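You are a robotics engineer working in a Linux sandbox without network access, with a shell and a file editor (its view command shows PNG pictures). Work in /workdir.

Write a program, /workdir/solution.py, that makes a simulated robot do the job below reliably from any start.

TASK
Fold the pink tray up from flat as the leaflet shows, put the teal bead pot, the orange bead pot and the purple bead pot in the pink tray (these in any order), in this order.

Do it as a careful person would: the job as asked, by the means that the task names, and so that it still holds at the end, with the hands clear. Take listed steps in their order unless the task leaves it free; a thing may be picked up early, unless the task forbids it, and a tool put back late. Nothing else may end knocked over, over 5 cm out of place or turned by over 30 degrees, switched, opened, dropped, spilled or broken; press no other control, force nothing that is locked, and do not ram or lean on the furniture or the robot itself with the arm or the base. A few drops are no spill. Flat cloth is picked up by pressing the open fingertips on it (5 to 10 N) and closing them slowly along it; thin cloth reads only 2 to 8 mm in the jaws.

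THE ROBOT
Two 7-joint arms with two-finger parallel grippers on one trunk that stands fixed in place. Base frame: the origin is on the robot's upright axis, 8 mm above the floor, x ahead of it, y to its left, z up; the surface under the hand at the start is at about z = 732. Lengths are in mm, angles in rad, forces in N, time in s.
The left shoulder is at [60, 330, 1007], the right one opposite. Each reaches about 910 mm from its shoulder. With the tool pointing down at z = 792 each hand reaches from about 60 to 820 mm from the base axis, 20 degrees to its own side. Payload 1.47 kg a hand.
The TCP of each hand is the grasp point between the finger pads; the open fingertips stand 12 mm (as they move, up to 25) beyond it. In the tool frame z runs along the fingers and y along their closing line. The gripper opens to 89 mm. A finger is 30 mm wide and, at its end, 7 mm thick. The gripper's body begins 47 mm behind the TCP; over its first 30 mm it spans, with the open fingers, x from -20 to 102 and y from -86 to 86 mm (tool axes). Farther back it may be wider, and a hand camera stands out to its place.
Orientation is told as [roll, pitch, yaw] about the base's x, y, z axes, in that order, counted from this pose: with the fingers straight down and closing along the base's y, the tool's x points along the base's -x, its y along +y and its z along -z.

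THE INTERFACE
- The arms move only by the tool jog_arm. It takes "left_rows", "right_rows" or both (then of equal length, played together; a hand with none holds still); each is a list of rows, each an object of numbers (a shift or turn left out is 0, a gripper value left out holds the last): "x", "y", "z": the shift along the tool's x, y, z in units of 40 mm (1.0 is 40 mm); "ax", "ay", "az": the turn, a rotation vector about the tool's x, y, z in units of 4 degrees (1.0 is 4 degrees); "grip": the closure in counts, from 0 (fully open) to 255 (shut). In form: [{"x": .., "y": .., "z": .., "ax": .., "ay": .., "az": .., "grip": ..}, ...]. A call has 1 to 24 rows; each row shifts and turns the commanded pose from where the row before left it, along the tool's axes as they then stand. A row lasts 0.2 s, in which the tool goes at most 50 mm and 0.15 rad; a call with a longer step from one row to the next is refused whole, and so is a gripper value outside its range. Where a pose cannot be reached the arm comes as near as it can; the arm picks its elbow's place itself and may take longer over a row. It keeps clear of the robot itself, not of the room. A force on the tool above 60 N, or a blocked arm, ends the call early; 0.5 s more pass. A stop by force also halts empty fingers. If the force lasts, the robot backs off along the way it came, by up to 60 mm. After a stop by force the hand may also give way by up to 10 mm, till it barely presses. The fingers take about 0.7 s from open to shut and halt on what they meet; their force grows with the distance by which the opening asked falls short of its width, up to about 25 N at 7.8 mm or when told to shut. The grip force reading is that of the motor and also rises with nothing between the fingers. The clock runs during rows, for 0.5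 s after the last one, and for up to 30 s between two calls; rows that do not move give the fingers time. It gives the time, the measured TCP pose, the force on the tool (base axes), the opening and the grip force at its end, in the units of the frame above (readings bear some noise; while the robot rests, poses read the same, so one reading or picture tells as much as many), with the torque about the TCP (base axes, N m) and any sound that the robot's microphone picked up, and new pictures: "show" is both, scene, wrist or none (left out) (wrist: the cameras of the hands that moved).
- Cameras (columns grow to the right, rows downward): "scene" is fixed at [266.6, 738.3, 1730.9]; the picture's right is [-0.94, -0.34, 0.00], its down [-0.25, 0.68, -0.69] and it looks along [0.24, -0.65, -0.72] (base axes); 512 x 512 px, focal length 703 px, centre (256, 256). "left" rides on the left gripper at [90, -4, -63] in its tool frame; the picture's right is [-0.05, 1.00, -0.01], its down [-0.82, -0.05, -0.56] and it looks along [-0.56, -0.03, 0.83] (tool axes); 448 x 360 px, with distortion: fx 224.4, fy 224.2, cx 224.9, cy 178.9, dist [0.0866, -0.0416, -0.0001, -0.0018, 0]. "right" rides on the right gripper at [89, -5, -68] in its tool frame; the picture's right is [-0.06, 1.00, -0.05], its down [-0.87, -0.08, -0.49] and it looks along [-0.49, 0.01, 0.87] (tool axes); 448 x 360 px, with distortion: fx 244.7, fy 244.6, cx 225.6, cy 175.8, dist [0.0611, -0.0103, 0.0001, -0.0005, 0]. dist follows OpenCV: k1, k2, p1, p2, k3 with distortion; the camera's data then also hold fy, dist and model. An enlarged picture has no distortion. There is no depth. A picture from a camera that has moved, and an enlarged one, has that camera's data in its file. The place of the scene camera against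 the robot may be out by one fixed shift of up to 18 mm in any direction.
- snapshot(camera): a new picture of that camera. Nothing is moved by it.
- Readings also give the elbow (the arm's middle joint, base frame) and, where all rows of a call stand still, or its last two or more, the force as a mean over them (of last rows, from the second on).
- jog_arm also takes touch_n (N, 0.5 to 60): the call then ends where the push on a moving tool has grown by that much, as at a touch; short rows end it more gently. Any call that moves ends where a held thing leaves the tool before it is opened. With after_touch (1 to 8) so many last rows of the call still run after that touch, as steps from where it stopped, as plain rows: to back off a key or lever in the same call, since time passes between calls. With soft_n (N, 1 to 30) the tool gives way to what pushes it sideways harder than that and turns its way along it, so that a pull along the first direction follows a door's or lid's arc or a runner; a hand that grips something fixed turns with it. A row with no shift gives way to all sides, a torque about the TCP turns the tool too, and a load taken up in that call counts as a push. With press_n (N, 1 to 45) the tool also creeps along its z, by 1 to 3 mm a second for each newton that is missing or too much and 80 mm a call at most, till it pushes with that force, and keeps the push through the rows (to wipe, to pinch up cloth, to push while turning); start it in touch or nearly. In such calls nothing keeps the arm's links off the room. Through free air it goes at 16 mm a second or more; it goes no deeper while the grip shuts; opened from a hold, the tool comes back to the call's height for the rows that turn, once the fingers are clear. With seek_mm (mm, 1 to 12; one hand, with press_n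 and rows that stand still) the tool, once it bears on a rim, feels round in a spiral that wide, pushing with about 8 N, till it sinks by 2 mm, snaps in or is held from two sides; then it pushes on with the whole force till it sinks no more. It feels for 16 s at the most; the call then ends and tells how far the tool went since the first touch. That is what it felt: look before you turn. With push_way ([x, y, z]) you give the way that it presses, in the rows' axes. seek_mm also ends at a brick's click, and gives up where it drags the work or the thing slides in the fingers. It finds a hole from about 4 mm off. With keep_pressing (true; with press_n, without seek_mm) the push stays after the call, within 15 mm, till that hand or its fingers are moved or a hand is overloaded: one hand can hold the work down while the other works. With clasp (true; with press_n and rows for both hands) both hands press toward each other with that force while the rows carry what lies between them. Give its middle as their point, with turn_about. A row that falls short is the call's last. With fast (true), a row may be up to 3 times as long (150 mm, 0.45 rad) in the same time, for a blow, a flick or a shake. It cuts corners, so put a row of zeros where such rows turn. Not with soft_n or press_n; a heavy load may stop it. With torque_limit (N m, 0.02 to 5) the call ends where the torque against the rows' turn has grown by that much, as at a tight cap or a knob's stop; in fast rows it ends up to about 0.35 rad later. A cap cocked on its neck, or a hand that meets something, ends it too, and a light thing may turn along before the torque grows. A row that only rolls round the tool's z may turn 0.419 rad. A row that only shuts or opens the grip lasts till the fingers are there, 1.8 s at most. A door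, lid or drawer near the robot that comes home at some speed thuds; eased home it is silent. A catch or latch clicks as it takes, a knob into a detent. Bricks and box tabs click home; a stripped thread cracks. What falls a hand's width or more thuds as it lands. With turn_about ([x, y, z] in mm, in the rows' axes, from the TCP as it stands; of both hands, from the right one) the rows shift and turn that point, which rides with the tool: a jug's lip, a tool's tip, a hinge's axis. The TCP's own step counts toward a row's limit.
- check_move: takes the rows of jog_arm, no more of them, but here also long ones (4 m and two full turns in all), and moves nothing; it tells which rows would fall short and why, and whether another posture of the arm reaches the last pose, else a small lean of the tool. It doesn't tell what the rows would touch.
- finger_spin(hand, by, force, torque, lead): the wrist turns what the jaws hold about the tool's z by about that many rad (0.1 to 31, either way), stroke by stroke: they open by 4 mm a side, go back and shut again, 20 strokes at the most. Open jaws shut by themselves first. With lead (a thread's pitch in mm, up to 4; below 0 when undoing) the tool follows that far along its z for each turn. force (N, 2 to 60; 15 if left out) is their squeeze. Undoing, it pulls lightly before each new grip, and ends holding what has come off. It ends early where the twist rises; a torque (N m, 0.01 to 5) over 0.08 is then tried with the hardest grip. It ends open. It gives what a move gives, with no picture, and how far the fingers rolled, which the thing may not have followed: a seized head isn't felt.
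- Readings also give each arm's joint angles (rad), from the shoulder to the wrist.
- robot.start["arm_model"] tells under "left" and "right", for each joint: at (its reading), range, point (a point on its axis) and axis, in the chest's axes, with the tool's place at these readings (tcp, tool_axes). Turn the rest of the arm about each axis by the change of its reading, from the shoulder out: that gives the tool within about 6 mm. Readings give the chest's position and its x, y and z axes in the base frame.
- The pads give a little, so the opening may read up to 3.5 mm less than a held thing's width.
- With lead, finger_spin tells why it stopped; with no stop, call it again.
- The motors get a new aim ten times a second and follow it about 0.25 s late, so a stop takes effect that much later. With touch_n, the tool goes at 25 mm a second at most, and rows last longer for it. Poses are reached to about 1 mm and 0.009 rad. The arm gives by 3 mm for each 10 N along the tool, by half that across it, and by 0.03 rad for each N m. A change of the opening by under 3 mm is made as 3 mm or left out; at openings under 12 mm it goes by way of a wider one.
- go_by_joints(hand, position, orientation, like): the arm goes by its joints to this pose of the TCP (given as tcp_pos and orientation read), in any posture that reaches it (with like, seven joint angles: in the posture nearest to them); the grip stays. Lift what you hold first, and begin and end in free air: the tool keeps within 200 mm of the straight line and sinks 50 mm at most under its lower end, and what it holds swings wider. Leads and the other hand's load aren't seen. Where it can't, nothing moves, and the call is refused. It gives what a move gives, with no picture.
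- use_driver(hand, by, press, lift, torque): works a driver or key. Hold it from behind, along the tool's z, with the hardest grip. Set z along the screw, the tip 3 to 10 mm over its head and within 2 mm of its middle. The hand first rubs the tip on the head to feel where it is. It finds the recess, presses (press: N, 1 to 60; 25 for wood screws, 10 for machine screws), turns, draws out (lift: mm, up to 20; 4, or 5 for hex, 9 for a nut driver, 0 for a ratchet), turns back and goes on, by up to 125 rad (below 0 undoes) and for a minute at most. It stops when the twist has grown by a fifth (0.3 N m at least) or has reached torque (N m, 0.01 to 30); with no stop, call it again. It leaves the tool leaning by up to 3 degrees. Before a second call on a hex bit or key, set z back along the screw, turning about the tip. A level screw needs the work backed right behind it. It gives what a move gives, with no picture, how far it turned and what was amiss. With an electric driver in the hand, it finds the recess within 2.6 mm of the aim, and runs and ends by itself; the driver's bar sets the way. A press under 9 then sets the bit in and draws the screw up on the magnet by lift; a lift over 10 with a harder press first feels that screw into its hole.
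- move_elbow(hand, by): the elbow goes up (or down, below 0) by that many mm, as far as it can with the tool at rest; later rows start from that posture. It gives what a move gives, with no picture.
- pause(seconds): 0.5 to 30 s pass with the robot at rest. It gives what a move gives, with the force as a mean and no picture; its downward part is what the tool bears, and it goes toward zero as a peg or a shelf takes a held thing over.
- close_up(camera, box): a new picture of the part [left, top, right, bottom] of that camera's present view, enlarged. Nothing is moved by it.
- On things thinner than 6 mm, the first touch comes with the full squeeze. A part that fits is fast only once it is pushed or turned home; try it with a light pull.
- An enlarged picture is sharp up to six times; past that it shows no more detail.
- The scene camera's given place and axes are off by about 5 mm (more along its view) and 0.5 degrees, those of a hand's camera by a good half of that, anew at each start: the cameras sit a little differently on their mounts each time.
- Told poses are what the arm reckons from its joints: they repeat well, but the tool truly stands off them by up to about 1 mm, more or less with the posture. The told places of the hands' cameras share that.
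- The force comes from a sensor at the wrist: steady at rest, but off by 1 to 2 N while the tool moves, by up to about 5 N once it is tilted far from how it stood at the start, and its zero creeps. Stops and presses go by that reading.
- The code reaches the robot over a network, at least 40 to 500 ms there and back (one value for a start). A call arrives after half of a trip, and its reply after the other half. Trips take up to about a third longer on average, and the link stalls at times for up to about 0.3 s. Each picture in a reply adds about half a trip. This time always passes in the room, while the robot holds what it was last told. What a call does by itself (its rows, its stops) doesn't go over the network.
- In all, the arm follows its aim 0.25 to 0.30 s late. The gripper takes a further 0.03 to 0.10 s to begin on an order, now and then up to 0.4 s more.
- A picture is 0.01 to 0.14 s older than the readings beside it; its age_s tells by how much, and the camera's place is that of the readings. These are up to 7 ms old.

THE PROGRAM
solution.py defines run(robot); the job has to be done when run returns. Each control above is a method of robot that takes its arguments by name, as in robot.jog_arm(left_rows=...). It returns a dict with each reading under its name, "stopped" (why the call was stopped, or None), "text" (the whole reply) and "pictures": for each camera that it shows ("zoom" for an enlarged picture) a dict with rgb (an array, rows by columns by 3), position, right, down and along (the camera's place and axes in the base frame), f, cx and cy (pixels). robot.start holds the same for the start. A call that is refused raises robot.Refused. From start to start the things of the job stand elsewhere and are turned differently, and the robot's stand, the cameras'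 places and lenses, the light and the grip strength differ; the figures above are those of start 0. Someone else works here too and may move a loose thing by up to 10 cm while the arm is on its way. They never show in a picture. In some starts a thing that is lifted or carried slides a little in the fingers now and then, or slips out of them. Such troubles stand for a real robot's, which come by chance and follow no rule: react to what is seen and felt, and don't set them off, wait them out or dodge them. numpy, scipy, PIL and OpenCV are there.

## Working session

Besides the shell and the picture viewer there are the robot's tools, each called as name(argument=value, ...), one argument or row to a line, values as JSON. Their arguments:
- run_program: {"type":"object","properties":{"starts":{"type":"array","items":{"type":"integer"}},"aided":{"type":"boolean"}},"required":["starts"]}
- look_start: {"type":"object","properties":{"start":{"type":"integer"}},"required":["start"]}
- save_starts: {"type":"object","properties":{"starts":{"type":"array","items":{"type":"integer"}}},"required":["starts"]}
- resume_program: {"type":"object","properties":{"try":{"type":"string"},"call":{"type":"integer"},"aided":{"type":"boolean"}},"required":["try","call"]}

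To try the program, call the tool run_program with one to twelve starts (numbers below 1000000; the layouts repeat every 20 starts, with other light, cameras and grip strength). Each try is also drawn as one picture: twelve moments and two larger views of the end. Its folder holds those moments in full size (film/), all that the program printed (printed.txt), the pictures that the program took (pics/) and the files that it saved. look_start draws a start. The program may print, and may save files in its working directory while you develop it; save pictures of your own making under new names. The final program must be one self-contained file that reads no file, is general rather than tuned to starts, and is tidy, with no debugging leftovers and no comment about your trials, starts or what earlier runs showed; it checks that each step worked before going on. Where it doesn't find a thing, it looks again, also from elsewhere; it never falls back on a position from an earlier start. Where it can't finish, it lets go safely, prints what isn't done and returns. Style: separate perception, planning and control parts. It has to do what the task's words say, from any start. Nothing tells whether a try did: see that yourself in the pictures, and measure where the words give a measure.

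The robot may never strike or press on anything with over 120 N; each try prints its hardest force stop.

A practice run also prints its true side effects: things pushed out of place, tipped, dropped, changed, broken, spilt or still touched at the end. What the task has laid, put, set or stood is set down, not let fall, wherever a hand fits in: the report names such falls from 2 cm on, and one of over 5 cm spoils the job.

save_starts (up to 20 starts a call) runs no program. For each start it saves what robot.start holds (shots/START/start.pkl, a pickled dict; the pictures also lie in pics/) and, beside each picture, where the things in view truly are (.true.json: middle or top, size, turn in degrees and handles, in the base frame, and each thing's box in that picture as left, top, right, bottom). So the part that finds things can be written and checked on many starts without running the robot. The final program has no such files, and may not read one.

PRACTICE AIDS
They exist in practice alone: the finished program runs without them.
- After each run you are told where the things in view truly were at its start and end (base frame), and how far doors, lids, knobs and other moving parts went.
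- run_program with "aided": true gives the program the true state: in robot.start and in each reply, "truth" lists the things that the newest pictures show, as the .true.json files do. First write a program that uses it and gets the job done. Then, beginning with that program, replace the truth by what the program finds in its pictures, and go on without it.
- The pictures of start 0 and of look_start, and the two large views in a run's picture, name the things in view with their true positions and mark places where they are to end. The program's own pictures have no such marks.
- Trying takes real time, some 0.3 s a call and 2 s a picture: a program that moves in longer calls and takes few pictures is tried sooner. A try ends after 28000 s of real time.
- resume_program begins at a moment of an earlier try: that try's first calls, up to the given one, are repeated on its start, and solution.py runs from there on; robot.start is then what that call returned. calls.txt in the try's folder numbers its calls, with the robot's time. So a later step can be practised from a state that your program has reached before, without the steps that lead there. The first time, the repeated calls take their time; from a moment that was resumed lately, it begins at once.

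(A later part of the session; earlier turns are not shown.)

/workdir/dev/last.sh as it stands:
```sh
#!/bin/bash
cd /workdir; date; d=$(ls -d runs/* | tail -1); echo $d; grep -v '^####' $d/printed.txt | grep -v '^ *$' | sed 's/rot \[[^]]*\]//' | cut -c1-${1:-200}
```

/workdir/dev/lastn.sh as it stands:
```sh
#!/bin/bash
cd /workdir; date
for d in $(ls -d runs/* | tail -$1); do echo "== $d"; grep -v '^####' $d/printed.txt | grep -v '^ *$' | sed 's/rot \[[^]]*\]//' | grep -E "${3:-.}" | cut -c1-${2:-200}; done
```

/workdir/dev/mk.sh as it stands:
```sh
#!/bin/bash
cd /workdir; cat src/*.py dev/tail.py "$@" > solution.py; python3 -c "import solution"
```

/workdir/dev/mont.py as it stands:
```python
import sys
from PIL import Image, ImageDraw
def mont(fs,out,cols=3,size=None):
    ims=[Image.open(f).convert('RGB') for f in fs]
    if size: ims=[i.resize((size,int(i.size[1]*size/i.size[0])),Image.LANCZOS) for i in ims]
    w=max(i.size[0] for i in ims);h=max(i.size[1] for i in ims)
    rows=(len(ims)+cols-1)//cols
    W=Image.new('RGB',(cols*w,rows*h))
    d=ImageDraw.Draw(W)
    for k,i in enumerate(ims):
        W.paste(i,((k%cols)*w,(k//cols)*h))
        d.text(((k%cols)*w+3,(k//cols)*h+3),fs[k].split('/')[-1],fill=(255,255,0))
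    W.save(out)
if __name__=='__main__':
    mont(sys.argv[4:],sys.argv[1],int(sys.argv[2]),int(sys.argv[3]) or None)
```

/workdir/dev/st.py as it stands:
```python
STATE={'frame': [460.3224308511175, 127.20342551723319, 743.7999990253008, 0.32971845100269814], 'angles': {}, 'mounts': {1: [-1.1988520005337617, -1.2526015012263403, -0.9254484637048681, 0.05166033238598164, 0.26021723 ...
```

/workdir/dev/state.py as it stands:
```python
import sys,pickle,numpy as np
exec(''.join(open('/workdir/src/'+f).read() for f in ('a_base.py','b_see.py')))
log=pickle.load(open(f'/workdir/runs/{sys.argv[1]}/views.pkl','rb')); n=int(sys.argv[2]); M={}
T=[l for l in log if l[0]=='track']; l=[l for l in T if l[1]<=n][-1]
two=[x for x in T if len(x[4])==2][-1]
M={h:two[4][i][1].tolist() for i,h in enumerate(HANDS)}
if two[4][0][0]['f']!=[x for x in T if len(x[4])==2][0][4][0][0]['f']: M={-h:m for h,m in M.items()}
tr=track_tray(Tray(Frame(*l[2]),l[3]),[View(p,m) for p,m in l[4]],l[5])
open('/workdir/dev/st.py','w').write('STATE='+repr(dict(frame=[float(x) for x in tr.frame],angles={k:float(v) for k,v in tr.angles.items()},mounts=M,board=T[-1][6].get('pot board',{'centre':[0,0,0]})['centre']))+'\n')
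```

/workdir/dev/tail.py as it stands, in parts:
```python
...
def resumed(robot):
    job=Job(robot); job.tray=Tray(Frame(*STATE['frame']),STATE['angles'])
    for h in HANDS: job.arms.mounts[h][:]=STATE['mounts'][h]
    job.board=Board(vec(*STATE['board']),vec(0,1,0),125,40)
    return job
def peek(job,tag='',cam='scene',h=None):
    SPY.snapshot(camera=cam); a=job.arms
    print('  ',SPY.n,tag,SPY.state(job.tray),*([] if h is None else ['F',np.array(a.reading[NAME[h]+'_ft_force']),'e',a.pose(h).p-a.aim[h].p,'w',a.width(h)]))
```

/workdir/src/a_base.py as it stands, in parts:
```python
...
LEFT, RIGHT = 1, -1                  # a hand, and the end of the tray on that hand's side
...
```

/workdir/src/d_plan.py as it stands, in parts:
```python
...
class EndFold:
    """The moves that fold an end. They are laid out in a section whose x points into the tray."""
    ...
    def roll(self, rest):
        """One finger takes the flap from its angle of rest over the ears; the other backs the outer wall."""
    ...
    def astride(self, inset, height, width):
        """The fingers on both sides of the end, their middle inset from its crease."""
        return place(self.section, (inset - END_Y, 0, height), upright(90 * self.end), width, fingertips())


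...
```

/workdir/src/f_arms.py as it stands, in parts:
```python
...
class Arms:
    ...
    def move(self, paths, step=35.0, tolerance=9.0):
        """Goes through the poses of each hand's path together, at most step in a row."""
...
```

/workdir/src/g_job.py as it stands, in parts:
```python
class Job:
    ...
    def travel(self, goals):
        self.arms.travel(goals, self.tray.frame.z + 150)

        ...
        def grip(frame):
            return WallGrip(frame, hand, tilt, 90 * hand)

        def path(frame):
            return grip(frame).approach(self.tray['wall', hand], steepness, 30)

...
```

run_program(
  starts=[100,101,102,104,105,106],
  aided=true,
)

```text
start 100: the program ran to its end; ended at 197 s after 96 calls; force stops 0; side effects: none; picture: runs/048_start100/film.png
truly, at the start (base frame, mm): pink tray middle [575.0, 68.0, 732.0], turned 65.0 degrees; bead pot middle [626.0, -194.0, 762.0], turned -170.0 degrees; pink tray inside top [572.0, 70.0, 733.0], turned 65.0 degrees; bead pot middle [591.0, -268.0, 762.0], turned 69.0 degrees; bead pot middle [529.0, -314.0, 762.0], turned -66.0 degrees; pot board middle [582.0, -260.0, 737.0], turned 144.0 degrees; pink tray left inner wall middle [505.0, -86.0, 732.0], turned to -0.0 degrees (shut 90.0, open 0.0); pink tray back wall middle [501.0, 102.0, 732.0], turned to -0.0 degrees (shut 90.0, open 0.0); pink tray left wall top middle [515.0, -63.0, 732.0], turned to -0.0 degrees (shut 90.0, open 0.0); pink tray left outer wall middle [526.0, -40.0, 732.0], turned to 0.0 degrees (shut 90.0, open 0.0); pink tray left front ear middle [599.0, -73.0, 732.0], turned to -0.0 degrees (shut 90.0, open 0.0); pink tray left back ear middle [453.0, -7.0, 732.0], turned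 to 0.0 degrees (shut 90.0, open 0.0); pink tray right back ear middle [552.0, 209.0, 732.0], turned to -0.0 degrees (shut 90.0, open 0.0); spray bottle middle [656.0, -493.0, 866.0], turned -91.0 degrees; pink tray right outer wall middle [625.0, 176.0, 732.0], turned to 0.0 degrees (shut 90.0, open 0.0); pink tray right wall top middle [636.0, 199.0, 732.0], turned to -0.0 degrees (shut 90.0, open 0.0)
truly, at the end (base frame, mm): pink tray middle [547.0, 92.0, 732.0], turned 92.0 degrees; bead pot middle [626.0, -194.0, 762.0], turned -170.0 degrees; pink tray inside top [543.0, 92.0, 733.0], turned 92.0 degrees; bead pot middle [591.0, -268.0, 762.0], turned 69.0 degrees; bead pot middle [529.0, -314.0, 762.0], turned -66.0 degrees; pink tray back wall middle [474.0, 89.0, 751.0], turned to 52.8 degrees (shut 90.0, open 0.0); pink tray left back ear middle [480.0, -30.0, 750.0], turned to 0.0 degrees (shut 90.0, open 0.0); pink tray left outer wall middle [552.0, -27.0, 733.0], turned to 0.6 degrees (shut 90.0, open 0.0); pink tray left wall top middle [553.0, -52.0, 733.0], turned to -0.0 degrees (shut 90.0, open 0.0); pink tray left inner wall middle [554.0, -77.0, 733.0], turned to -0.0 degrees (shut 90.0, open 0.0); pink tray front wall middle [625.0, 95.0, 745.0], turned to 31.3 degrees (shut 90.0, open 0.0); pink tray left front ear middle [628.0, -23.0, 744.0], turned to 0.2 degrees (shut 90.0, open 0.0); pink tray right back ear middle [470.0, 208.0, 750.0], turned to -0.0 degrees (shut 90.0, open 0.0); pink tray right outer wall middle [542.0, 211.0, 733.0], turned to 0.5 degrees (shut 90.0, open 0.0); pink tray right wall top middle [540.0, 236.0, 733.0], turned to 0.0 degrees (shut 90.0, open 0.0); pink tray right inner wall middle [539.0, 261.0, 733.0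], turned to 0.0 degrees (shut 90.0, open 0.0)
truly, parts that move: pink tray left inner wall turns from 90 (shut) to 0 (open) degrees: -0 at the start, -0 to -0 on the way, -0 at the end; pink tray back wall turns from 90 (shut) to 0 (open) degrees: -0 at the start, -0 to 103.8 on the way, 52.8 at the end; pink tray left wall top turns from 90 (shut) to 0 (open) degrees: -0 at the start, -0 to -0 on the way, -0 at the end; pink tray left outer wall turns from 90 (shut) to 0 (open) degrees: 0 at the start, 0 to 0.7 on the way, 0.6 at the end; pink tray left front ear turns from 90 (shut) to 0 (open) degrees: -0 at the start, -0 to 0.2 on the way, 0.2 at the end; pink tray left back ear turns from 90 (shut) to 0 (open) degrees: 0 at the start, 0 to 0 on the way, 0 at the end; pink tray right back ear turns from 90 (shut) to 0 (open) degrees: -0 at the start, -0 to -0 on the way, -0 at the end; pink tray right outer wall turns from 90 (shut) to 0 (open) degrees: 0 at the start, 0 to 0.6 on the way, 0.5 at the end

start 101: the program ran to its end; ended at 320 s after 187 calls; force stops 0; side effects: none; picture: runs/048_start101/film.png
truly, at the start (base frame, mm): pink tray middle [429.0, 90.0, 742.0], turned -109.0 degrees; bead pot middle [452.0, -106.0, 771.0], turned 94.0 degrees; pink tray inside top [433.0, 89.0, 743.0], turned -109.0 degrees; bead pot middle [434.0, -187.0, 771.0], turned 171.0 degrees; bead pot middle [454.0, -258.0, 770.0], turned -139.0 degrees; pink tray left outer wall middle [469.0, 202.0, 742.0], turned to 0.0 degrees (shut 90.0, open 0.0); pink tray left wall top middle [477.0, 226.0, 742.0], turned to -0.0 degrees (shut 90.0, open 0.0); pink tray left front ear middle [393.0, 229.0, 742.0], turned to -0.0 degrees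 (shut 90.0, open 0.0); pink tray front wall middle [352.0, 117.0, 742.0], turned to -0.0 degrees (shut 90.0, open 0.0); pink tray left inner wall middle [485.0, 249.0, 742.0], turned to -0.0 degrees (shut 90.0, open 0.0); pink tray left back ear middle [544.0, 175.0, 742.0], turned to 0.0 degrees (shut 90.0, open 0.0); gift tray leaflet middle [671.0, 170.0, 874.0], turned -95.0 degrees; pink tray back wall middle [506.0, 63.0, 742.0], turned to -0.0 degrees (shut 90.0, open 0.0); pot board middle [448.0, -185.0, 748.0], turned -177.0 degrees; pink tray right outer wall middle [389.0, -22.0, 742.0], turned to -0.0 degrees (shut 90.0, open 0.0); pink tray right front ear middle [314.0, 5.0, 742.0], turned to -0.0 degrees (shut 90.0, open 0.0)
truly, at the end (base frame, mm): pink tray middle [387.0, 164.0, 742.0], turned -90.0 degrees; bead pot middle [460.0, -105.0, 770.0], turned 92.0 degrees; pink tray inside top [391.0, 164.0, 743.0], turned -90.0 degrees; bead pot middle [439.0, -185.0, 770.0], turned 169.0 degrees; pink tray right front ear middle [321.0, 45.0, 762.0], turned to -0.1 degrees (shut 90.0, open 0.0); pink tray front wall middle [321.0, 164.0, 764.0], turned to 70.2 degrees (shut 90.0, open 0.0); pink tray left back ear middle [433.0, 261.0, 773.0], turned to 82.2 degrees (shut 90.0, open 0.0); pink tray right outer wall middle [387.0, 45.0, 742.0], turned to 0.1 degrees (shut 90.0, open 0.0); pink tray right wall top middle [387.0, 20.0, 742.0], turned to -0.0 degrees (shut 90.0, open 0.0); pink tray left front ear middle [344.0, 264.0, 771.0], turned to 74.8 degrees (shut 90.0, open 0.0); pink tray left outer wall middle [387.0, 283.0, 742.0], turned to 0.2 degrees (shut 90.0, open 0.0); pink tray right inner wall middle [387.0, -5.0, 742.0], turned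 to 0.0 degrees (shut 90.0, open 0.0); pink tray left wall top middle [386.0, 308.0, 742.0], turned to -0.0 degrees (shut 90.0, open 0.0); pink tray left inner wall middle [386.0, 333.0, 742.0], turned to -0.0 degrees (shut 90.0, open 0.0); pink tray right back ear middle [456.0, 46.0, 761.0], turned to -0.2 degrees (shut 90.0, open 0.0); pink tray back wall middle [456.0, 164.0, 762.0], turned to 61.5 degrees (shut 90.0, open 0.0)
truly, parts that move: pink tray left outer wall turns from 90 (shut) to 0 (open) degrees: 0 at the start, 0 to 0.6 on the way, 0.2 at the end; pink tray left wall top turns from 90 (shut) to 0 (open) degrees: -0 at the start, -0 to -0 on the way, -0 at the end; pink tray left front ear turns from 90 (shut) to 0 (open) degrees: -0 at the start, -0.2 to 118.4 on the way, 74.8 at the end; pink tray front wall turns from 90 (shut) to 0 (open) degrees: -0 at the start, -0 to 135.9 on the way, 70.2 at the end; pink tray left inner wall turns from 90 (shut) to 0 (open) degrees: -0 at the start, -0 to -0 on the way, -0 at the end; pink tray left back ear turns from 90 (shut) to 0 (open) degrees: 0 at the start, -0.2 to 133.7 on the way, 82.2 at the end; pink tray back wall turns from 90 (shut) to 0 (open) degrees: -0 at the start, -0 to 136 on the way, 61.5 at the end; pink tray right outer wall turns from 90 (shut) to 0 (open) degrees: -0 at the start, -0 to 0.7 on the way, 0.1 at the end

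start 102: the program ran to its end; ended at 463 s after 266 calls; force stops 0; side effects: none; picture: runs/048_start102/film.png
truly, at the start (base frame, mm): pink tray middle [557.0, 156.0, 750.0], turned 160.0 degrees; bead pot middle [685.0, -247.0, 777.0], turned -78.0 degrees; pink tray inside top [556.0, 153.0, 751.0], turned 160.0 degrees; bead pot middle [595.0, -190.0, 777.0], turned -43.0 degrees; bead pot middle [525.0, -144.0, 777.0], turned -179.0 degrees; pink tray right back ear middle [418.0, 122.0, 750.0], turned to -0.0 degrees (shut 90.0, open 0.0); pink tray right outer wall middle [446.0, 197.0, 750.0], turned to 0.0 degrees (shut 90.0, open 0.0); pink tray right wall top middle [422.0, 206.0, 750.0], turned to -0.0 degrees (shut 90.0, open 0.0); pink tray right inner wall middle [398.0, 215.0, 750.0], turned to -0.0 degrees (shut 90.0, open 0.0); pink tray back wall middle [529.0, 80.0, 750.0], turned to -0.0 degrees (shut 90.0, open 0.0); pink tray right front ear middle [473.0, 272.0, 750.0], turned to -0.0 degrees (shut 90.0, open 0.0); pink tray front wall middle [585.0, 233.0, 750.0], turned to -0.0 degrees (shut 90.0, open 0.0); bottle of distilled water middle [519.0, -413.0, 844.0], turned 41.0 degrees; pink tray left back ear middle [641.0, 40.0, 750.0], turned to 0.0 degrees (shut 90.0, open 0.0); pot board middle [601.0, -194.0, 754.0], turned 66.0 degrees; pink tray left outer wall middle [669.0, 116.0, 750.0], turned to 0.0 degrees (shut 90.0, open 0.0)
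truly, at the end (base frame, mm): pink tray middle [527.0, 119.0, 750.0], turned 91.0 degrees; bead pot middle [685.0, -247.0, 777.0], turned -78.0 degrees; pink tray inside top [523.0, 119.0, 751.0], turned 91.0 degrees; bead pot middle [595.0, -190.0, 777.0], turned -43.0 degrees; bead pot middle [525.0, -144.0, 777.0], turned -179.0 degrees; pink tray right inner wall middle [526.0, 225.0, 801.0], turned to 72.4 degrees (shut 90.0, open 0.0); pink tray left wall top middle [529.0, 26.0, 796.0], turned to 78.8 degrees (shut 90.0, open 0.0); pink tray right wall top middle [525.0, 244.0, 788.0], turned to 28.3 degrees (shut 90.0, open 0.0); pink tray left inner wall middle [529.0, 29.0, 774.0], turned to 100.2 degrees (shut 90.0, open 0.0); pink tray left outer wall middle [529.0, 23.0, 773.0], turned to 89.4 degrees (shut 90.0, open 0.0); pink tray left front ear middle [564.0, 26.0, 774.0], turned to 89.5 degrees (shut 90.0, open 0.0); pink tray left back ear middle [493.0, 25.0, 774.0], turned to 89.5 degrees (shut 90.0, open 0.0); pink tray right back ear middle [490.0, 216.0, 774.0], turned to 82.6 degrees (shut 90.0, open 0.0); pink tray right outer wall middle [525.0, 230.0, 768.0], turned to 51.4 degrees (shut 90.0, open 0.0); pink tray right front ear middle [561.0, 217.0, 774.0], turned to 82.6 degrees (shut 90.0, open 0.0); pink tray front wall middle [588.0, 120.0, 773.0], turned to 83.8 degrees (shut 90.0, open 0.0)
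truly, parts that move: pink tray right back ear turns from 90 (shut) to 0 (open) degrees: -0 at the start, -0.1 to 118.7 on the way, 82.6 at the end; pink tray right outer wall turns from 90 (shut) to 0 (open) degrees: 0 at the start, 0 to 90.6 on the way, 51.4 at the end; pink tray right wall top turns from 90 (shut) to 0 (open) degrees: -0 at the start, -0 to 54.6 on the way, 28.3 at the end; pink tray right inner wall turns from 90 (shut) to 0 (open) degrees: -0 at the start, -0 to 132.3 on the way, 72.4 at the end; pink tray back wall turns from 90 (shut) to 0 (open) degrees: -0 at the start, -0 to 136 on the way, 83.8 at the end; pink tray right front ear turns from 90 (shut) to 0 (open) degrees: -0 at the start, -0.2 to 118.5 on the way, 82.6 at the end; pink tray front wall turns from 90 (shut) to 0 (open) degrees: -0 at the start, -0 to 136.1 on the way, 83.8 at the end; pink tray left back ear turns from 90 (shut) to 0 (open) degrees: 0 at the start, -0.1 to 122.2 on the way, 89.5 at the end

start 104: the program ran to its end; ended at 331 s after 191 calls; force stops 0; side effects: none; picture: runs/048_start104/film.png
truly, at the start (base frame, mm): pink tray middle [485.0, 154.0, 743.0], turned -90.0 degrees; bead pot middle [376.0, -142.0, 773.0], turned -54.0 degrees; pink tray inside top [489.0, 154.0, 744.0], turned -90.0 degrees; bead pot middle [452.0, -140.0, 773.0], turned -89.0 degrees; bead pot middle [544.0, -145.0, 773.0], turned -119.0 degrees; pot board middle [456.0, -133.0, 748.0], turned -90.0 degrees; pink tray left front ear middle [404.0, 273.0, 743.0], turned to -0.0 degrees (shut 90.0, open 0.0); pink tray left outer wall middle [484.0, 273.0, 743.0], turned to 0.0 degrees (shut 90.0, open 0.0); pink tray left wall top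 middle [484.0, 298.0, 743.0], turned to -0.0 degrees (shut 90.0, open 0.0); pink tray front wall middle [403.0, 154.0, 743.0], turned to -0.0 degrees (shut 90.0, open 0.0); pink tray left inner wall middle [484.0, 323.0, 743.0], turned to -0.0 degrees (shut 90.0, open 0.0); pink tray left back ear middle [564.0, 273.0, 743.0], turned to 0.0 degrees (shut 90.0, open 0.0); pink tray back wall middle [566.0, 154.0, 743.0], turned to -0.0 degrees (shut 90.0, open 0.0); pink tray right inner wall middle [485.0, -15.0, 743.0], turned to -0.0 degrees (shut 90.0, open 0.0); pink tray right wall top middle [485.0, 10.0, 743.0], turned to -0.0 degrees (shut 90.0, open 0.0); pink tray right front ear middle [405.0, 35.0, 743.0], turned to -0.0 degrees (shut 90.0, open 0.0)
truly, at the end (base frame, mm): pink tray middle [436.0, 151.0, 743.0], turned -88.0 degrees; pink tray inside top [440.0, 151.0, 744.0], turned -88.0 degrees; bead pot middle [452.0, -140.0, 773.0], turned -89.0 degrees; pink tray left back ear middle [475.0, 253.0, 772.0], turned to 74.2 degrees (shut 90.0, open 0.0); pink tray back wall middle [502.0, 153.0, 765.0], turned to 71.0 degrees (shut 90.0, open 0.0); pink tray right front ear middle [392.0, 54.0, 774.0], turned to 83.2 degrees (shut 90.0, open 0.0); pink tray left outer wall middle [432.0, 270.0, 744.0], turned to 0.3 degrees (shut 90.0, open 0.0); pink tray left front ear middle [386.0, 250.0, 774.0], turned to 73.8 degrees (shut 90.0, open 0.0); pink tray left wall top middle [432.0, 296.0, 744.0], turned to -0.0 degrees (shut 90.0, open 0.0); pink tray right back ear middle [480.0, 53.0, 772.0], turned to 76.3 degrees (shut 90.0, open 0.0); pink tray right outer wall middle [439.0, 32.0, 743.0], turned to 0.2 degrees (shut 90.0, open 0.0); pink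 tray left inner wall middle [431.0, 320.0, 744.0], turned to 0.0 degrees (shut 90.0, open 0.0); pink tray right wall top middle [439.0, 7.0, 744.0], turned to -0.0 degrees (shut 90.0, open 0.0); pink tray right inner wall middle [440.0, -18.0, 744.0], turned to -0.0 degrees (shut 90.0, open 0.0); pink tray front wall middle [366.0, 149.0, 764.0], turned to 62.1 degrees (shut 90.0, open 0.0); gift tray leaflet middle [730.0, 208.0, 875.0], turned -94.0 degrees
truly, parts that move: pink tray left front ear turns from 90 (shut) to 0 (open) degrees: -0 at the start, -0.1 to 115.9 on the way, 73.8 at the end; pink tray left outer wall turns from 90 (shut) to 0 (open) degrees: 0 at the start, 0 to 0.6 on the way, 0.3 at the end; pink tray left wall top turns from 90 (shut) to 0 (open) degrees: -0 at the start, -0 to -0 on the way, -0 at the end; pink tray front wall turns from 90 (shut) to 0 (open) degrees: -0 at the start, -0 to 136.1 on the way, 62.1 at the end; pink tray left inner wall turns from 90 (shut) to 0 (open) degrees: -0 at the start, -0 to -0 on the way, 0 at the end; pink tray left back ear turns from 90 (shut) to 0 (open) degrees: 0 at the start, -0.3 to 117.8 on the way, 74.2 at the end; pink tray back wall turns from 90 (shut) to 0 (open) degrees: -0 at the start, -0 to 136.1 on the way, 71 at the end; pink tray right inner wall turns from 90 (shut) to 0 (open) degrees: -0 at the start, -0 to -0 on the way, -0 at the end

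start 105: the program ran to its end; ended at 271 s after 166 calls; force stops 0; side effects: none; picture: runs/048_start105/film.png
truly, at the start (base frame, mm): pink tray middle [430.0, 145.0, 750.0], turned -62.0 degrees; bead pot middle [317.0, -108.0, 778.0], turned -174.0 degrees; pink tray inside top [434.0, 147.0, 751.0], turned -62.0 degrees; bead pot middle [363.0, -156.0, 778.0], turned -101.0 degrees; bead pot middle [436.0, -188.0, 778.0], turned 134.0 degrees; pot board middle [371.0, -148.0, 755.0], turned -127.0 degrees; pink tray right front ear middle [416.0, 3.0, 750.0], turned to -0.0 degrees (shut 90.0, open 0.0); pink tray right inner wall middle [511.0, -4.0, 750.0], turned to -0.0 degrees (shut 90.0, open 0.0); pink tray right wall top middle [499.0, 18.0, 750.0], turned to -0.0 degrees (shut 90.0, open 0.0); pink tray left outer wall middle [374.0, 250.0, 750.0], turned to 0.0 degrees (shut 90.0, open 0.0); pink tray left wall top middle [362.0, 272.0, 750.0], turned to -0.0 degrees (shut 90.0, open 0.0); pink tray back wall middle [502.0, 184.0, 750.0], turned to -0.0 degrees (shut 90.0, open 0.0); pink tray left back ear middle [444.0, 288.0, 750.0], turned to 0.0 degrees (shut 90.0, open 0.0); pink tray right outer wall middle [487.0, 40.0, 750.0], turned to 0.0 degrees (shut 90.0, open 0.0); pink tray left inner wall middle [350.0, 294.0, 750.0], turned to -0.0 degrees (shut 90.0, open 0.0); pink tray front wall middle [359.0, 106.0, 750.0], turned to -0.0 degrees (shut 90.0, open 0.0)
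truly, at the end (base frame, mm): pink tray middle [427.0, 181.0, 750.0], turned -89.0 degrees; bead pot middle [317.0, -108.0, 778.0], turned -174.0 degrees; pink tray inside top [431.0, 181.0, 751.0], turned -89.0 degrees; bead pot middle [363.0, -156.0, 778.0], turned -101.0 degrees; bead pot middle [436.0, -188.0, 778.0], turned 134.0 degrees; pink tray right front ear middle [364.0, 61.0, 770.0], turned to -0.1 degrees (shut 90.0, open 0.0); pink tray front wall middle [361.0, 180.0, 772.0], turned to 70.0 degrees (shut 90.0, open 0.0); pink tray left back ear middle [472.0, 278.0, 781.0], turned to 83.4 degrees (shut 90.0, open 0.0); pink tray right outer wall middle [430.0, 62.0, 750.0], turned to 0.3 degrees (shut 90.0, open 0.0); pink tray right wall top middle [430.0, 37.0, 750.0], turned to -0.0 degrees (shut 90.0, open 0.0); pink tray left front ear middle [383.0, 280.0, 779.0], turned to 75.1 degrees (shut 90.0, open 0.0); pink tray left outer wall middle [425.0, 300.0, 750.0], turned to 0.1 degrees (shut 90.0, open 0.0); pink tray right inner wall middle [431.0, 12.0, 750.0], turned to -0.0 degrees (shut 90.0, open 0.0); pink tray left wall top middle [425.0, 325.0, 750.0], turned to -0.0 degrees (shut 90.0, open 0.0); pink tray left inner wall middle [424.0, 350.0, 750.0], turned to -0.0 degrees (shut 90.0, open 0.0); pink tray right back ear middle [499.0, 64.0, 769.0], turned to -0.2 degrees (shut 90.0, open 0.0)
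truly, parts that move: pink tray right front ear turns from 90 (shut) to 0 (open) degrees: -0 at the start, -0.1 to -0 on the way, -0.1 at the end; pink tray right inner wall turns from 90 (shut) to 0 (open) degrees: -0 at the start, -0 to -0 on the way, -0 at the end; pink tray right wall top turns from 90 (shut) to 0 (open) degrees: -0 at the start, -0 to -0 on the way, -0 at the end; pink tray left outer wall turns from 90 (shut) to 0 (open) degrees: 0 at the start, 0 to 0.6 on the way, 0.1 at the end; pink tray left wall top turns from 90 (shut) to 0 (open) degrees: -0 at the start, -0 to -0 on the way, -0 at the end; pink tray back wall turns from 90 (shut) to 0 (open) degrees: -0 at the start, -0 to 136.4 on the way, 61.1 at the end; pink tray left back ear turns from 90 (shut) to 0 (open) degrees: 0 at the start, -0.2 to 134.9 on the way, 83.4 at the end; pink tray right outer wall turns from 90 (shut) to 0 (open) degrees: 0 at the start, 0 to 0.7 on the way, 0.3 at the end

start 106: the program ran to its end; ended at 181 s after 97 calls; force stops 0; side effects: none; picture: runs/048_start106/film.png
truly, at the start (base frame, mm): pink tray middle [644.0, 171.0, 742.0], turned 69.0 degrees; bead pot middle [469.0, -139.0, 770.0], turned 138.0 degrees; pink tray inside top [640.0, 173.0, 743.0], turned 69.0 degrees; bead pot middle [465.0, -204.0, 770.0], turned 91.0 degrees; bead pot middle [451.0, -295.0, 770.0], turned 28.0 degrees; pink tray back wall middle [567.0, 200.0, 742.0], turned to -0.0 degrees (shut 90.0, open 0.0); pink tray left back ear middle [527.0, 88.0, 742.0], turned to 0.0 degrees (shut 90.0, open 0.0); pink tray right back ear middle [611.0, 311.0, 742.0], turned to -0.0 degrees (shut 90.0, open 0.0); pink tray left outer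 wall middle [602.0, 60.0, 742.0], turned to 0.0 degrees (shut 90.0, open 0.0); pink tray right outer wall middle [686.0, 283.0, 742.0], turned to 0.0 degrees (shut 90.0, open 0.0); pink tray left wall top middle [593.0, 36.0, 742.0], turned to -0.0 degrees (shut 90.0, open 0.0); pot board middle [465.0, -213.0, 747.0], turned 177.0 degrees; pink tray right wall top middle [695.0, 306.0, 742.0], turned to -0.0 degrees (shut 90.0, open 0.0); pink tray left inner wall middle [584.0, 13.0, 742.0], turned to -0.0 degrees (shut 90.0, open 0.0); pink tray front wall middle [720.0, 143.0, 742.0], turned to -0.0 degrees (shut 90.0, open 0.0); pink tray right inner wall middle [703.0, 330.0, 742.0], turned to -0.0 degrees (shut 90.0, open 0.0)
truly, at the end (base frame, mm): pink tray middle [575.0, 138.0, 742.0], turned 90.0 degrees; bead pot middle [469.0, -139.0, 770.0], turned 138.0 degrees; pink tray inside top [571.0, 138.0, 743.0], turned 90.0 degrees; bead pot middle [465.0, -204.0, 770.0], turned 91.0 degrees; bead pot middle [451.0, -295.0, 770.0], turned 28.0 degrees; pink tray back wall middle [503.0, 139.0, 760.0], turned to 51.9 degrees (shut 90.0, open 0.0); pink tray left back ear middle [503.0, 20.0, 759.0], turned to 0.0 degrees (shut 90.0, open 0.0); pink tray left outer wall middle [575.0, 19.0, 742.0], turned to 0.6 degrees (shut 90.0, open 0.0); pink tray left wall top middle [575.0, -6.0, 743.0], turned to -0.0 degrees (shut 90.0, open 0.0); pink tray left inner wall middle [575.0, -31.0, 743.0], turned to 0.0 degrees (shut 90.0, open 0.0); pink tray front wall middle [654.0, 138.0, 754.0], turned to 29.5 degrees (shut 90.0, open 0.0); pink tray right back ear middle [504.0, 257.0, 759.0], turned to 0.0 degrees (shut 90.0, open 0.0); pink tray left front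 ear middle [652.0, 19.0, 753.0], turned to 0.1 degrees (shut 90.0, open 0.0); pink tray right outer wall middle [576.0, 257.0, 742.0], turned to 0.5 degrees (shut 90.0, open 0.0); pink tray right wall top middle [576.0, 283.0, 743.0], turned to -0.0 degrees (shut 90.0, open 0.0); pink tray right inner wall middle [576.0, 308.0, 743.0], turned to -0.0 degrees (shut 90.0, open 0.0)
truly, parts that move: pink tray back wall turns from 90 (shut) to 0 (open) degrees: -0 at the start, -0 to 102.7 on the way, 51.9 at the end; pink tray left back ear turns from 90 (shut) to 0 (open) degrees: 0 at the start, 0 to 0 on the way, 0 at the end; pink tray right back ear turns from 90 (shut) to 0 (open) degrees: -0 at the start, -0 to 0.1 on the way, 0 at the end; pink tray left outer wall turns from 90 (shut) to 0 (open) degrees: 0 at the start, 0 to 0.7 on the way, 0.6 at the end; pink tray right outer wall turns from 90 (shut) to 0 (open) degrees: 0 at the start, 0 to 0.6 on the way, 0.5 at the end; pink tray left wall top turns from 90 (shut) to 0 (open) degrees: -0 at the start, -0 to -0 on the way, -0 at the end; pink tray right wall top turns from 90 (shut) to 0 (open) degrees: -0 at the start, -0 to -0 on the way, -0 at the end; pink tray left inner wall turns from 90 (shut) to 0 (open) degrees: -0 at the start, -0 to -0 on the way, 0 at the end
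```

```bash
cd /workdir && dev/lastn.sh 6 170 'STOP|SOUND|Stopped|FAILED|folded'
```

```text
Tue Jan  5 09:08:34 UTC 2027
== runs/048_start100
Stopped: it found no way there; nothing moved. Not done: fold up the long walls; fold in the left ears; fold in the right ears; raise the right end; raise the left end; r
== runs/048_start101
Stopped: an ear at the left end does not stay folded. Not done: fold in the left ears; fold in the right ears; raise the right end; raise the left end; roll the ends over
== runs/048_start102
Stopped: an end sprang open again. Not done: roll the ends over and lock them; put the pots in.
== runs/048_start104
Stopped: an ear at the right end does not stay folded. Not done: fold in the right ears; raise the right end; raise the left end; roll the ends over and lock them; put th
== runs/048_start105
Stopped: an ear at the left end does not stay folded. Not done: fold in the left ears; fold in the right ears; raise the right end; raise the left end; roll the ends over
== runs/048_start106
Stopped: it found no way there; nothing moved. Not done: fold up the long walls; fold in the left ears; fold in the right ears; raise the right end; raise the left end; r
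```

```bash
cd /workdir && for s in 100 106; do echo == $s; grep -v '^ *$' runs/048_start$s/printed.txt | tail -n +9 | cut -c1-130; tail -8 runs/048_start$s/calls.txt | tr '\n' ';'; done; for s in 101 104 105; do echo == $s; grep -v '^ *$' runs/048_start$s/printed.txt | tail -7 | cut -c1-140; done; echo == 102; grep -v '^ *$' runs/048_start102/printed.txt | tail -14 | cut -c1-160; grep -c turn_page runs/048*/printed.txt;  grep -c slide_blank runs/048*/printed.txt
```

```text
== 100
   43 feel_level -1 6.5
   45 feel_level 1 6.2
   54 see [523.   91.4   0.9] 1.00  | err[ 1.  -0.6 -0.1] 
54 turn_page
   60 see [522.8  90.5   0.8] 1.00  | err[ 0.8 -1.5 -0.2] 
   63 feel_level 1 6.5
   66 feel_level -1 6.1
   77 see [534.4  88.7   1.4] 0.99 p30 | err[-6.6 -2.3  0.4] wf29
   82 grip -1 1.9
87 crease_wall -1 90 105
89 take_wall 1 22
   91 see [534.4  91.    1.3] 1.00 wn86 wf30 | err[0.4 0.  0.3] wf31 wn85
Stopped: it found no way there; nothing moved. Not done: fold up the long walls; fold in the left ears; fold in the right ears; ra
88 187.8 s jog_arm;89 189.6 s jog_arm;90 190.7 s jog_arm;91 191.2 s snapshot;92 192.9 s jog_arm;93 194.7 s jog_arm;94 195.9 s jog_arm;95 197.2 s jog_arm;== 106
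   46 feel_level 1 6.5
   55 see [547.3 139.6  -1.1] 0.99  | err[ 1.3 -0.4 -0.1] 
55 turn_page
   61 see [547.1 139.5  -0.8] 1.00  | err[ 1.1 -0.5  0.2] 
   64 feel_level 1 6.7
   67 feel_level -1 7.3
   78 see [560.9 138.2  -0.7] 0.97 p28 | err[-5.1 -0.8 -0.7] wf28
   83 grip -1 1.9
88 crease_wall -1 90 105
90 take_wall 1 22
   92 see [561.3 139.   -1.3] 1.00 wn86 wf29 | err[ 0.3  1.  -0.3] wf30 wn84
Stopped: it found no way there; nothing moved. Not done: fold up the long walls; fold in the left ears; fold in the right ears; ra
89 172.3 s jog_arm;90 173.9 s jog_arm;91 175.0 s jog_arm;92 175.3 s snapshot;93 176.8 s jog_arm;94 178.3 s jog_arm;95 179.4 s jog_arm;96 180.7 s jog_arm;== 101
   150 see [385.5 163.8  -0.1] 0.99  | err[ 0.5 -0.2 -0.1] wn70
   154 grip -1 1.9
   157 see [385.6 164.9  -0.5] 1.00 wf70 enL0 efL0 | err[-0.4  1.9 -0.5] wf70 wn86
   167 see [385.3 165.6  -0.1] 1.00 wf64 enL86 efL51 | err[-0.7  1.6 -0.1] efL75 enL75 wf64 wn86
   174 see [385.3 165.4  -0.1] 1.00 wf64 enL88 efL52 | err[-0.7  1.4 -0.1] efL78 enL75 wf63 wn86
   181 see [385.5 165.3  -0.1] 1.00 wf63 enL91 efL53 | err[-0.5  1.3 -0.1] efL80 enL75 wf62 wn86
Stopped: an ear at the left end does not stay folded. Not done: fold in the left ears; fold in the right ears; raise the right end; raise th
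== 104
   148 see [437.  151.9   1.2] 1.00 wn87 wf65 | err[-1.   0.9  0.2] efL74 enL74 wf65 wn86
   153 grip 1 2.0
   161 see [436.3 151.4   1.3] 1.00 wn71 enR-0 efR0 | err[-0.7  0.4  0.3] efL74 enL74 wf85 wn70
   171 see [436.6 152.1   1.3] 1.00 wn65 enR51 efR86 | err[-0.4  1.1  0.3] efL74 efR76 enL74 enR74 wf85 wn65
   178 see [436.4 152.3   1.3] 1.00 wn63 enR52 efR89 | err[-0.6  1.3  0.3] efL74 efR76 enL74 enR78 wf85 wn63
   185 see [436.5 152.4   1.2] 1.00 wn63 enR52 efR92 | err[-0.5  1.4  0.2] efL74 efR76 enL74 enR81 wf85 wn63
Stopped: an ear at the right end does not stay folded. Not done: fold in the right ears; raise the right end; raise the left end; roll the e
== 105
   129 see [427.9 179.7   0.3] 0.99  | err[ 0.9 -1.3  0.3] wf70 wn70
   133 grip -1 2.0
   136 see [426.9 181.7   0.7] 1.00 wf70 enL1 efL-0 | err[ 0.9  0.7 -0.3] wf70 wn86
   146 see [427.2 180.9   0.7] 1.00 wf64 enL86 efL51 | err[ 0.2 -0.1 -0.3] efL75 enL75 wf64 wn86
   153 see [427.1 180.9   0.7] 1.00 wf63 enL88 efL51 | err[ 1.1 -0.1 -0.3] efL79 enL75 wf63 wn86
   160 see [426.9 180.9   0.7] 1.00 wf62 enL91 efL52 | err[ 0.9 -0.1 -0.3] efL81 enL75 wf62 wn86
Stopped: an ear at the left end does not stay folded. Not done: fold in the left ears; fold in the right ears; raise the right end; raise th
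== 102
   199 see [522.  129.1   1.2] 0.99 oL1 | err[0.  1.1 0.2] efL74 efR74 enL75 enR81 oR39 wf70 wn85
   210 see [523.3 128.    1.4] 0.98 oL41 | err[1.3 1.  0.4] efL74 efR74 enL81 enR81 oR39 wf68 wn85
210 clamp_ears 1
   218 see [523.2 127.6   1.2] 1.00 wn71 wf68 | err[-0.8  0.6  0.2] efL74 efR74 enL76 enR76 oL39 oR39 wn71
   222 see [522.7 128.2   1.2] 1.00  | err[-1.3  1.2  0.2] efL74 efR74 enL76 enR76 oL39 wf68 wn71
   225 feel_level 1 9.6
226 roll_end -1
   228 see [524.9 128.2   0.8] 0.92 oR37 | err[ 0.9  2.2 -0.2] efL74 efR85 enL76 enR88 oL3 wf89 wn91
   239 grip -1 6.5
240 roll_end 1
   244 see [526.9 130.8   1. ] 0.99 oL9 | err[-0.1  0.8  0. ] efL77 efR90 enL80 enR90 iR107 oR90 tR74 wf90 wn90
   255 grip 1 6.5
   263 see [530.4 119.4   0.1] 0.99 oR89 oL49 | err[ 3.4  0.4 -0.9] efL83 efR90 enL83 enR90 iL72 iR100 oL51 oR89 tL28 tR79 wf84
Stopped: an end sprang open again. Not done: roll the ends over and lock them; put the pots in.
runs/048_start100/printed.txt:1
runs/048_start101/printed.txt:1
runs/048_start102/printed.txt:1
runs/048_start104/printed.txt:1
runs/048_start105/printed.txt:1
runs/048_start106/printed.txt:1
runs/048_start100/printed.txt:1
runs/048_start101/printed.txt:2
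runs/048_start102/printed.txt:1
runs/048_start104/printed.txt:1
runs/048_start105/printed.txt:1
runs/048_start106/printed.txt:1
```

```bash
cd /workdir && python3 dev/state.py 048_start102 244 && cat > dev/x3.py <<'E'
def main(robot):
    job=resumed(robot); a=job.arms; end=LEFT
    fold = EndFold(job.tray.frame, end); path = fold.roll(job.tray['outer', end])
    job.travel({end: path[0]})
    a.move({end: path[1:-7]}, step=9); peek(job,'180','left',end)
    for p in path[-7:]:
        a.move({end:[p]},step=4); peek(job,'r','left',end)
    a.move({end: [fold.astride(5.7, 12, 0)]}, step=2); peek(job,'sq1','left',end)
    a.grip(end, 18); peek(job,'op','left',end)
    a.move({end: [fold.astride(7, 4.5, 18)]}, step=3); peek(job,'low','left',end)
    a.move({end: [fold.astride(inset, 4.5, 0) for inset in (6, 5, 4, 4)]}); a.grip(end,0); peek(job,'sq2','left',end); peek(job,'sq2','right',RIGHT)
    print(SPY.T['pink tray left inner wall'],SPY.T['pink tray left wall top'],SPY.T['pink tray left outer wall'],sep='\n')
    for w in (13,18): a.grip(end,w); peek(job,'op','left',end)
    peek(job,'','right',RIGHT)
E
dev/mk.sh dev/st.py dev/x3.py; sed -n 243,246p runs/048_start102/calls.txt
```

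```text
243 422.2 s jog_arm
244 422.5 s snapshot
245 423.6 s jog_arm
246 426.4 s go_by_joints
```

resume_program(
  try="048_start102",
  call=244,
  aided=true,
)

```text
start 102: the program ran to its end; ended at 458 s after 35 calls; force stops 0; side effects: gift tray right inner is still touched; gift tray left side is still touched; gift tray left inner is still touched; picture: runs/049_start102/film.png
truly, at the start (base frame, mm): pink tray middle [557.0, 156.0, 750.0], turned 160.0 degrees; bead pot middle [685.0, -247.0, 777.0], turned -78.0 degrees; pink tray inside top [556.0, 153.0, 751.0], turned 160.0 degrees; bead pot middle [595.0, -190.0, 777.0], turned -43.0 degrees; bead pot middle [525.0, -144.0, 777.0], turned -179.0 degrees; pink tray right back ear middle [418.0, 122.0, 750.0], turned to -0.0 degrees (shut 90.0, open 0.0); pink tray right outer wall middle [446.0, 197.0, 750.0], turned to 0.0 degrees (shut 90.0, open 0.0); pink tray right wall top middle [422.0, 206.0, 750.0], turned to -0.0 degrees (shut 90.0, open 0.0); pink tray right inner wall middle [398.0, 215.0, 750.0], turned to -0.0 degrees (shut 90.0, open 0.0); pink tray back wall middle [529.0, 80.0, 750.0], turned to -0.0 degrees (shut 90.0, open 0.0); pink tray right front ear middle [473.0, 272.0, 750.0], turned to -0.0 degrees (shut 90.0, open 0.0); pink tray front wall middle [585.0, 233.0, 750.0], turned to -0.0 degrees (shut 90.0, open 0.0); bottle of distilled water middle [519.0, -413.0, 844.0], turned 41.0 degrees; pink tray left back ear middle [641.0, 40.0, 750.0], turned to 0.0 degrees (shut 90.0, open 0.0); pot board middle [601.0, -194.0, 754.0], turned 66.0 degrees; pink tray left outer wall middle [669.0, 116.0, 750.0], turned to 0.0 degrees (shut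 90.0, open 0.0)
truly, at the end (base frame, mm): pink tray middle [527.0, 130.0, 750.0], turned 91.0 degrees; pink tray inside top [523.0, 130.0, 751.0], turned 91.0 degrees; bead pot middle [525.0, -144.0, 777.0], turned -179.0 degrees; pink tray right inner wall middle [526.0, 218.0, 777.0], turned to 124.3 degrees (shut 90.0, open 0.0); pink tray left inner wall middle [529.0, 39.0, 774.0], turned to 106.4 degrees (shut 90.0, open 0.0); pink tray left outer wall middle [529.0, 34.0, 773.0], turned to 89.9 degrees (shut 90.0, open 0.0); pink tray right outer wall middle [526.0, 226.0, 773.0], turned to 90.0 degrees (shut 90.0, open 0.0); pink tray left wall top middle [529.0, 37.0, 796.0], turned to 74.0 degrees (shut 90.0, open 0.0); pink tray right wall top middle [526.0, 224.0, 797.0], turned to 44.2 degrees (shut 90.0, open 0.0); pink tray right front ear middle [561.0, 224.0, 773.0], turned to 89.6 degrees (shut 90.0, open 0.0); pink tray left front ear middle [564.0, 37.0, 773.0], turned to 89.6 degrees (shut 90.0, open 0.0); pink tray front wall middle [588.0, 131.0, 773.0], turned to 84.7 degrees (shut 90.0, open 0.0); pink tray back wall middle [467.0, 129.0, 773.0], turned to 85.9 degrees (shut 90.0, open 0.0); pot board middle [601.0, -194.0, 754.0], turned 66.0 degrees; gift tray leaflet middle [849.0, 180.0, 881.0], turned -90.0 degrees; bangle stand middle [679.0, 602.0, 863.0], turned -124.0 degrees
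truly, parts that move: pink tray right back ear turns from 90 (shut) to 0 (open) degrees: -0 at the start, -0.1 to 118.7 on the way, 89.6 at the end; pink tray right outer wall turns from 90 (shut) to 0 (open) degrees: 0 at the start, 0 to 90.6 on the way, 90 at the end; pink tray right wall top turns from 90 (shut) to 0 (open) degrees: -0 at the start, -0 to 54.3 on the way, 44.2 at the end; pink tray right inner wall turns from 90 (shut) to 0 (open) degrees: -0 at the start, -0 to 137.6 on the way, 124.3 at the end; pink tray back wall turns from 90 (shut) to 0 (open) degrees: -0 at the start, -0 to 136 on the way, 85.9 at the end; pink tray right front ear turns from 90 (shut) to 0 (open) degrees: -0 at the start, -0.2 to 118.5 on the way, 89.6 at the end; pink tray front wall turns from 90 (shut) to 0 (open) degrees: -0 at the start, -0 to 136.1 on the way, 84.7 at the end; pink tray left back ear turns from 90 (shut) to 0 (open) degrees: 0 at the start, -0.1 to 122.2 on the way, 89.6 at the end
```

```bash
cd /workdir && dev/last.sh 330; P=$(ls -d runs/* | tail -1)/pics; python3 dev/mont.py dev/m.png 3 448 $(ls $P/*.png | tail -9 | sed -n '1p;2p;5p;6p;8p;9p')
```

```text
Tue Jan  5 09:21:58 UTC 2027
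runs/049_start102
   6 180 err[-0.1  0.8  0. ] efL90 efR90 enL90 enR90 iL69 iR107 oL90 oR90 tL21 tR74 wn86 F [0.6 0.8 1.6] e [ 0.6 -0.2  0.6] w 39.6
   8 r err[-0.1  0.8  0. ] efL90 efR90 enL90 enR90 iL83 iR107 oL90 oR90 tL20 tR74 wn86 F [0.  0.2 1.4] e [ 0.  -0.5  1.1] w 42.7
   10 r err[-0.1  0.8  0. ] efL90 efR90 enL90 enR90 iL99 iR107 oL90 oR90 tL20 tR74 wn86 F [0.4 0.3 1.6] e [-0.  -0.2  1.1] w 34.8
   12 r err[-0.1  0.8  0. ] efL90 efR90 enL90 enR90 iL110 iR107 oL90 oR90 tL19 tR74 wf85 F [0.2 0.2 1.5] e [ 0.7 -0.1  0.7] w 31.9
   14 r err[-0.1  0.8  0. ] efL89 efR90 enL89 enR90 iL119 iR107 oL89 oR90 tL18 tR74 wn86 F [0.5 0.1 1.6] e [ 0.3 -0.8  0.7] w 28.8
   16 r err[-0.1 -0.2  0. ] efL89 efR90 enL89 enR90 iL129 iR107 oL89 oR90 tL17 tR74 wn86 F [ 0.  -0.2  1.5] e [ 0.4 -0.8  0.5] w 24.5
   18 r err[-0.1 -0.2  0. ] efL90 efR90 enL90 enR90 iL138 iR107 oL90 oR90 tL18 tR74 wn86 F [ 0.3 -0.6  1.7] e [ 0.2 -0.3  0.8] w 19.7
   20 r err[-0.1 -0.2  0. ] efL90 efR90 enL90 enR90 iL135 iR107 oL91 oR90 tL30 tR74 wn86 F [ 0.3 -1.5  2.9] e [ 0.8 -1.1  1.6] w 14.4
   22 sq1 err[-0.1  1.8  0. ] efL90 efR90 enL90 enR90 iL126 iR106 oL91 oR90 tL53 tR74 wn86 F [-1.   2.2  4. ] e [0.6 1.6 2. ] w 6.5
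   24 op err[-0.1 -0.2  0. ] efL90 efR90 enL90 enR90 iL125 iR106 oL90 oR90 tL41 tR74 wn86 F [ 0.3 -0.8  0.4] e [0.7 1.4 1.8] w 18.5
   26 low err[-0.1 -0.2  0. ] efL90 efR90 enL90 enR90 iL124 iR106 oL90 oR90 tL40 tR74 wn86 F [ 0.4 -0.4 -0.1] e [ 0.4 -0.2  0.5] w 18.0
   28 grip 1 6.5
   29 sq2 err[-0.1  0.8  0. ] efL90 efR90 enL90 enR90 iL125 iR106 oL90 oR90 tL54 tR74 wn86 F [0.1 3.1 0.6] e [0.8 0.4 0.4] w 6.5
   30 sq2 err[-0.1  0.8  0. ] efL90 efR90 enL90 enR90 iL125 iR106 oL90 oR90 tL54 tR74 wn86 F [ 0.  -2.9  1. ] e [ 0.2 -0.6  0. ] w 6.5
{'name': 'pink tray left inner wall', 'centre': [529.0, 38.0, 775.0], 'handles': [[529.0, 38.0, 760.0]], 'moves': 'turns', 'axis': [-1.0, -0.02, 0.0], 'pivot': [529.0, 38.0, 797.0], 'now': 106.5, 'shut_open': [90.0, 0.0], 'n': 30}
{'name': 'pink tray left wall top', 'centre': [529.0, 36.0, 797.0], 'moves': 'turns', 'axis': [-1.0, -0.02, 0.0], 'pivot': [529.0, 34.0, 796.0], 'now': 74.0, 'shut_open': [90.0, 0.0], 'n': 30}
{'name': 'pink tray left outer wall', 'centre': [529.0, 34.0, 773.0], 'moves': 'turns', 'axis': [-1.0, -0.02, 0.0], 'pivot': [529.0, 34.0, 750.0], 'now': 90.2, 'shut_open': [90.0, 0.0], 'n': 30}
   32 op err[-0.1 -0.2  0. ] efL90 efR90 enL90 enR90 iL126 iR106 oL90 oR90 tL45 tR74 wf85 F [ 0.5 -0.6  0.3] e [ 0.9 -0.9  0.7] w 13.2
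   34 op err[-0.1  0.8  0. ] efL90 efR90 enL90 enR90 iL124 iR106 oL90 oR90 tL44 tR74 wf85 F [ 1.  -0.4  0.2] e [ 0.8 -0.7  0.8] w 18.5
   35  err[-0.1  0.8  0. ] efL90 efR90 enL90 enR90 iL124 iR106 oL90 oR90 tL44 tR74 wf85 F [-1.1 -0.3  2.7] e [-0.1 -0.1  0. ] w 6.5
```

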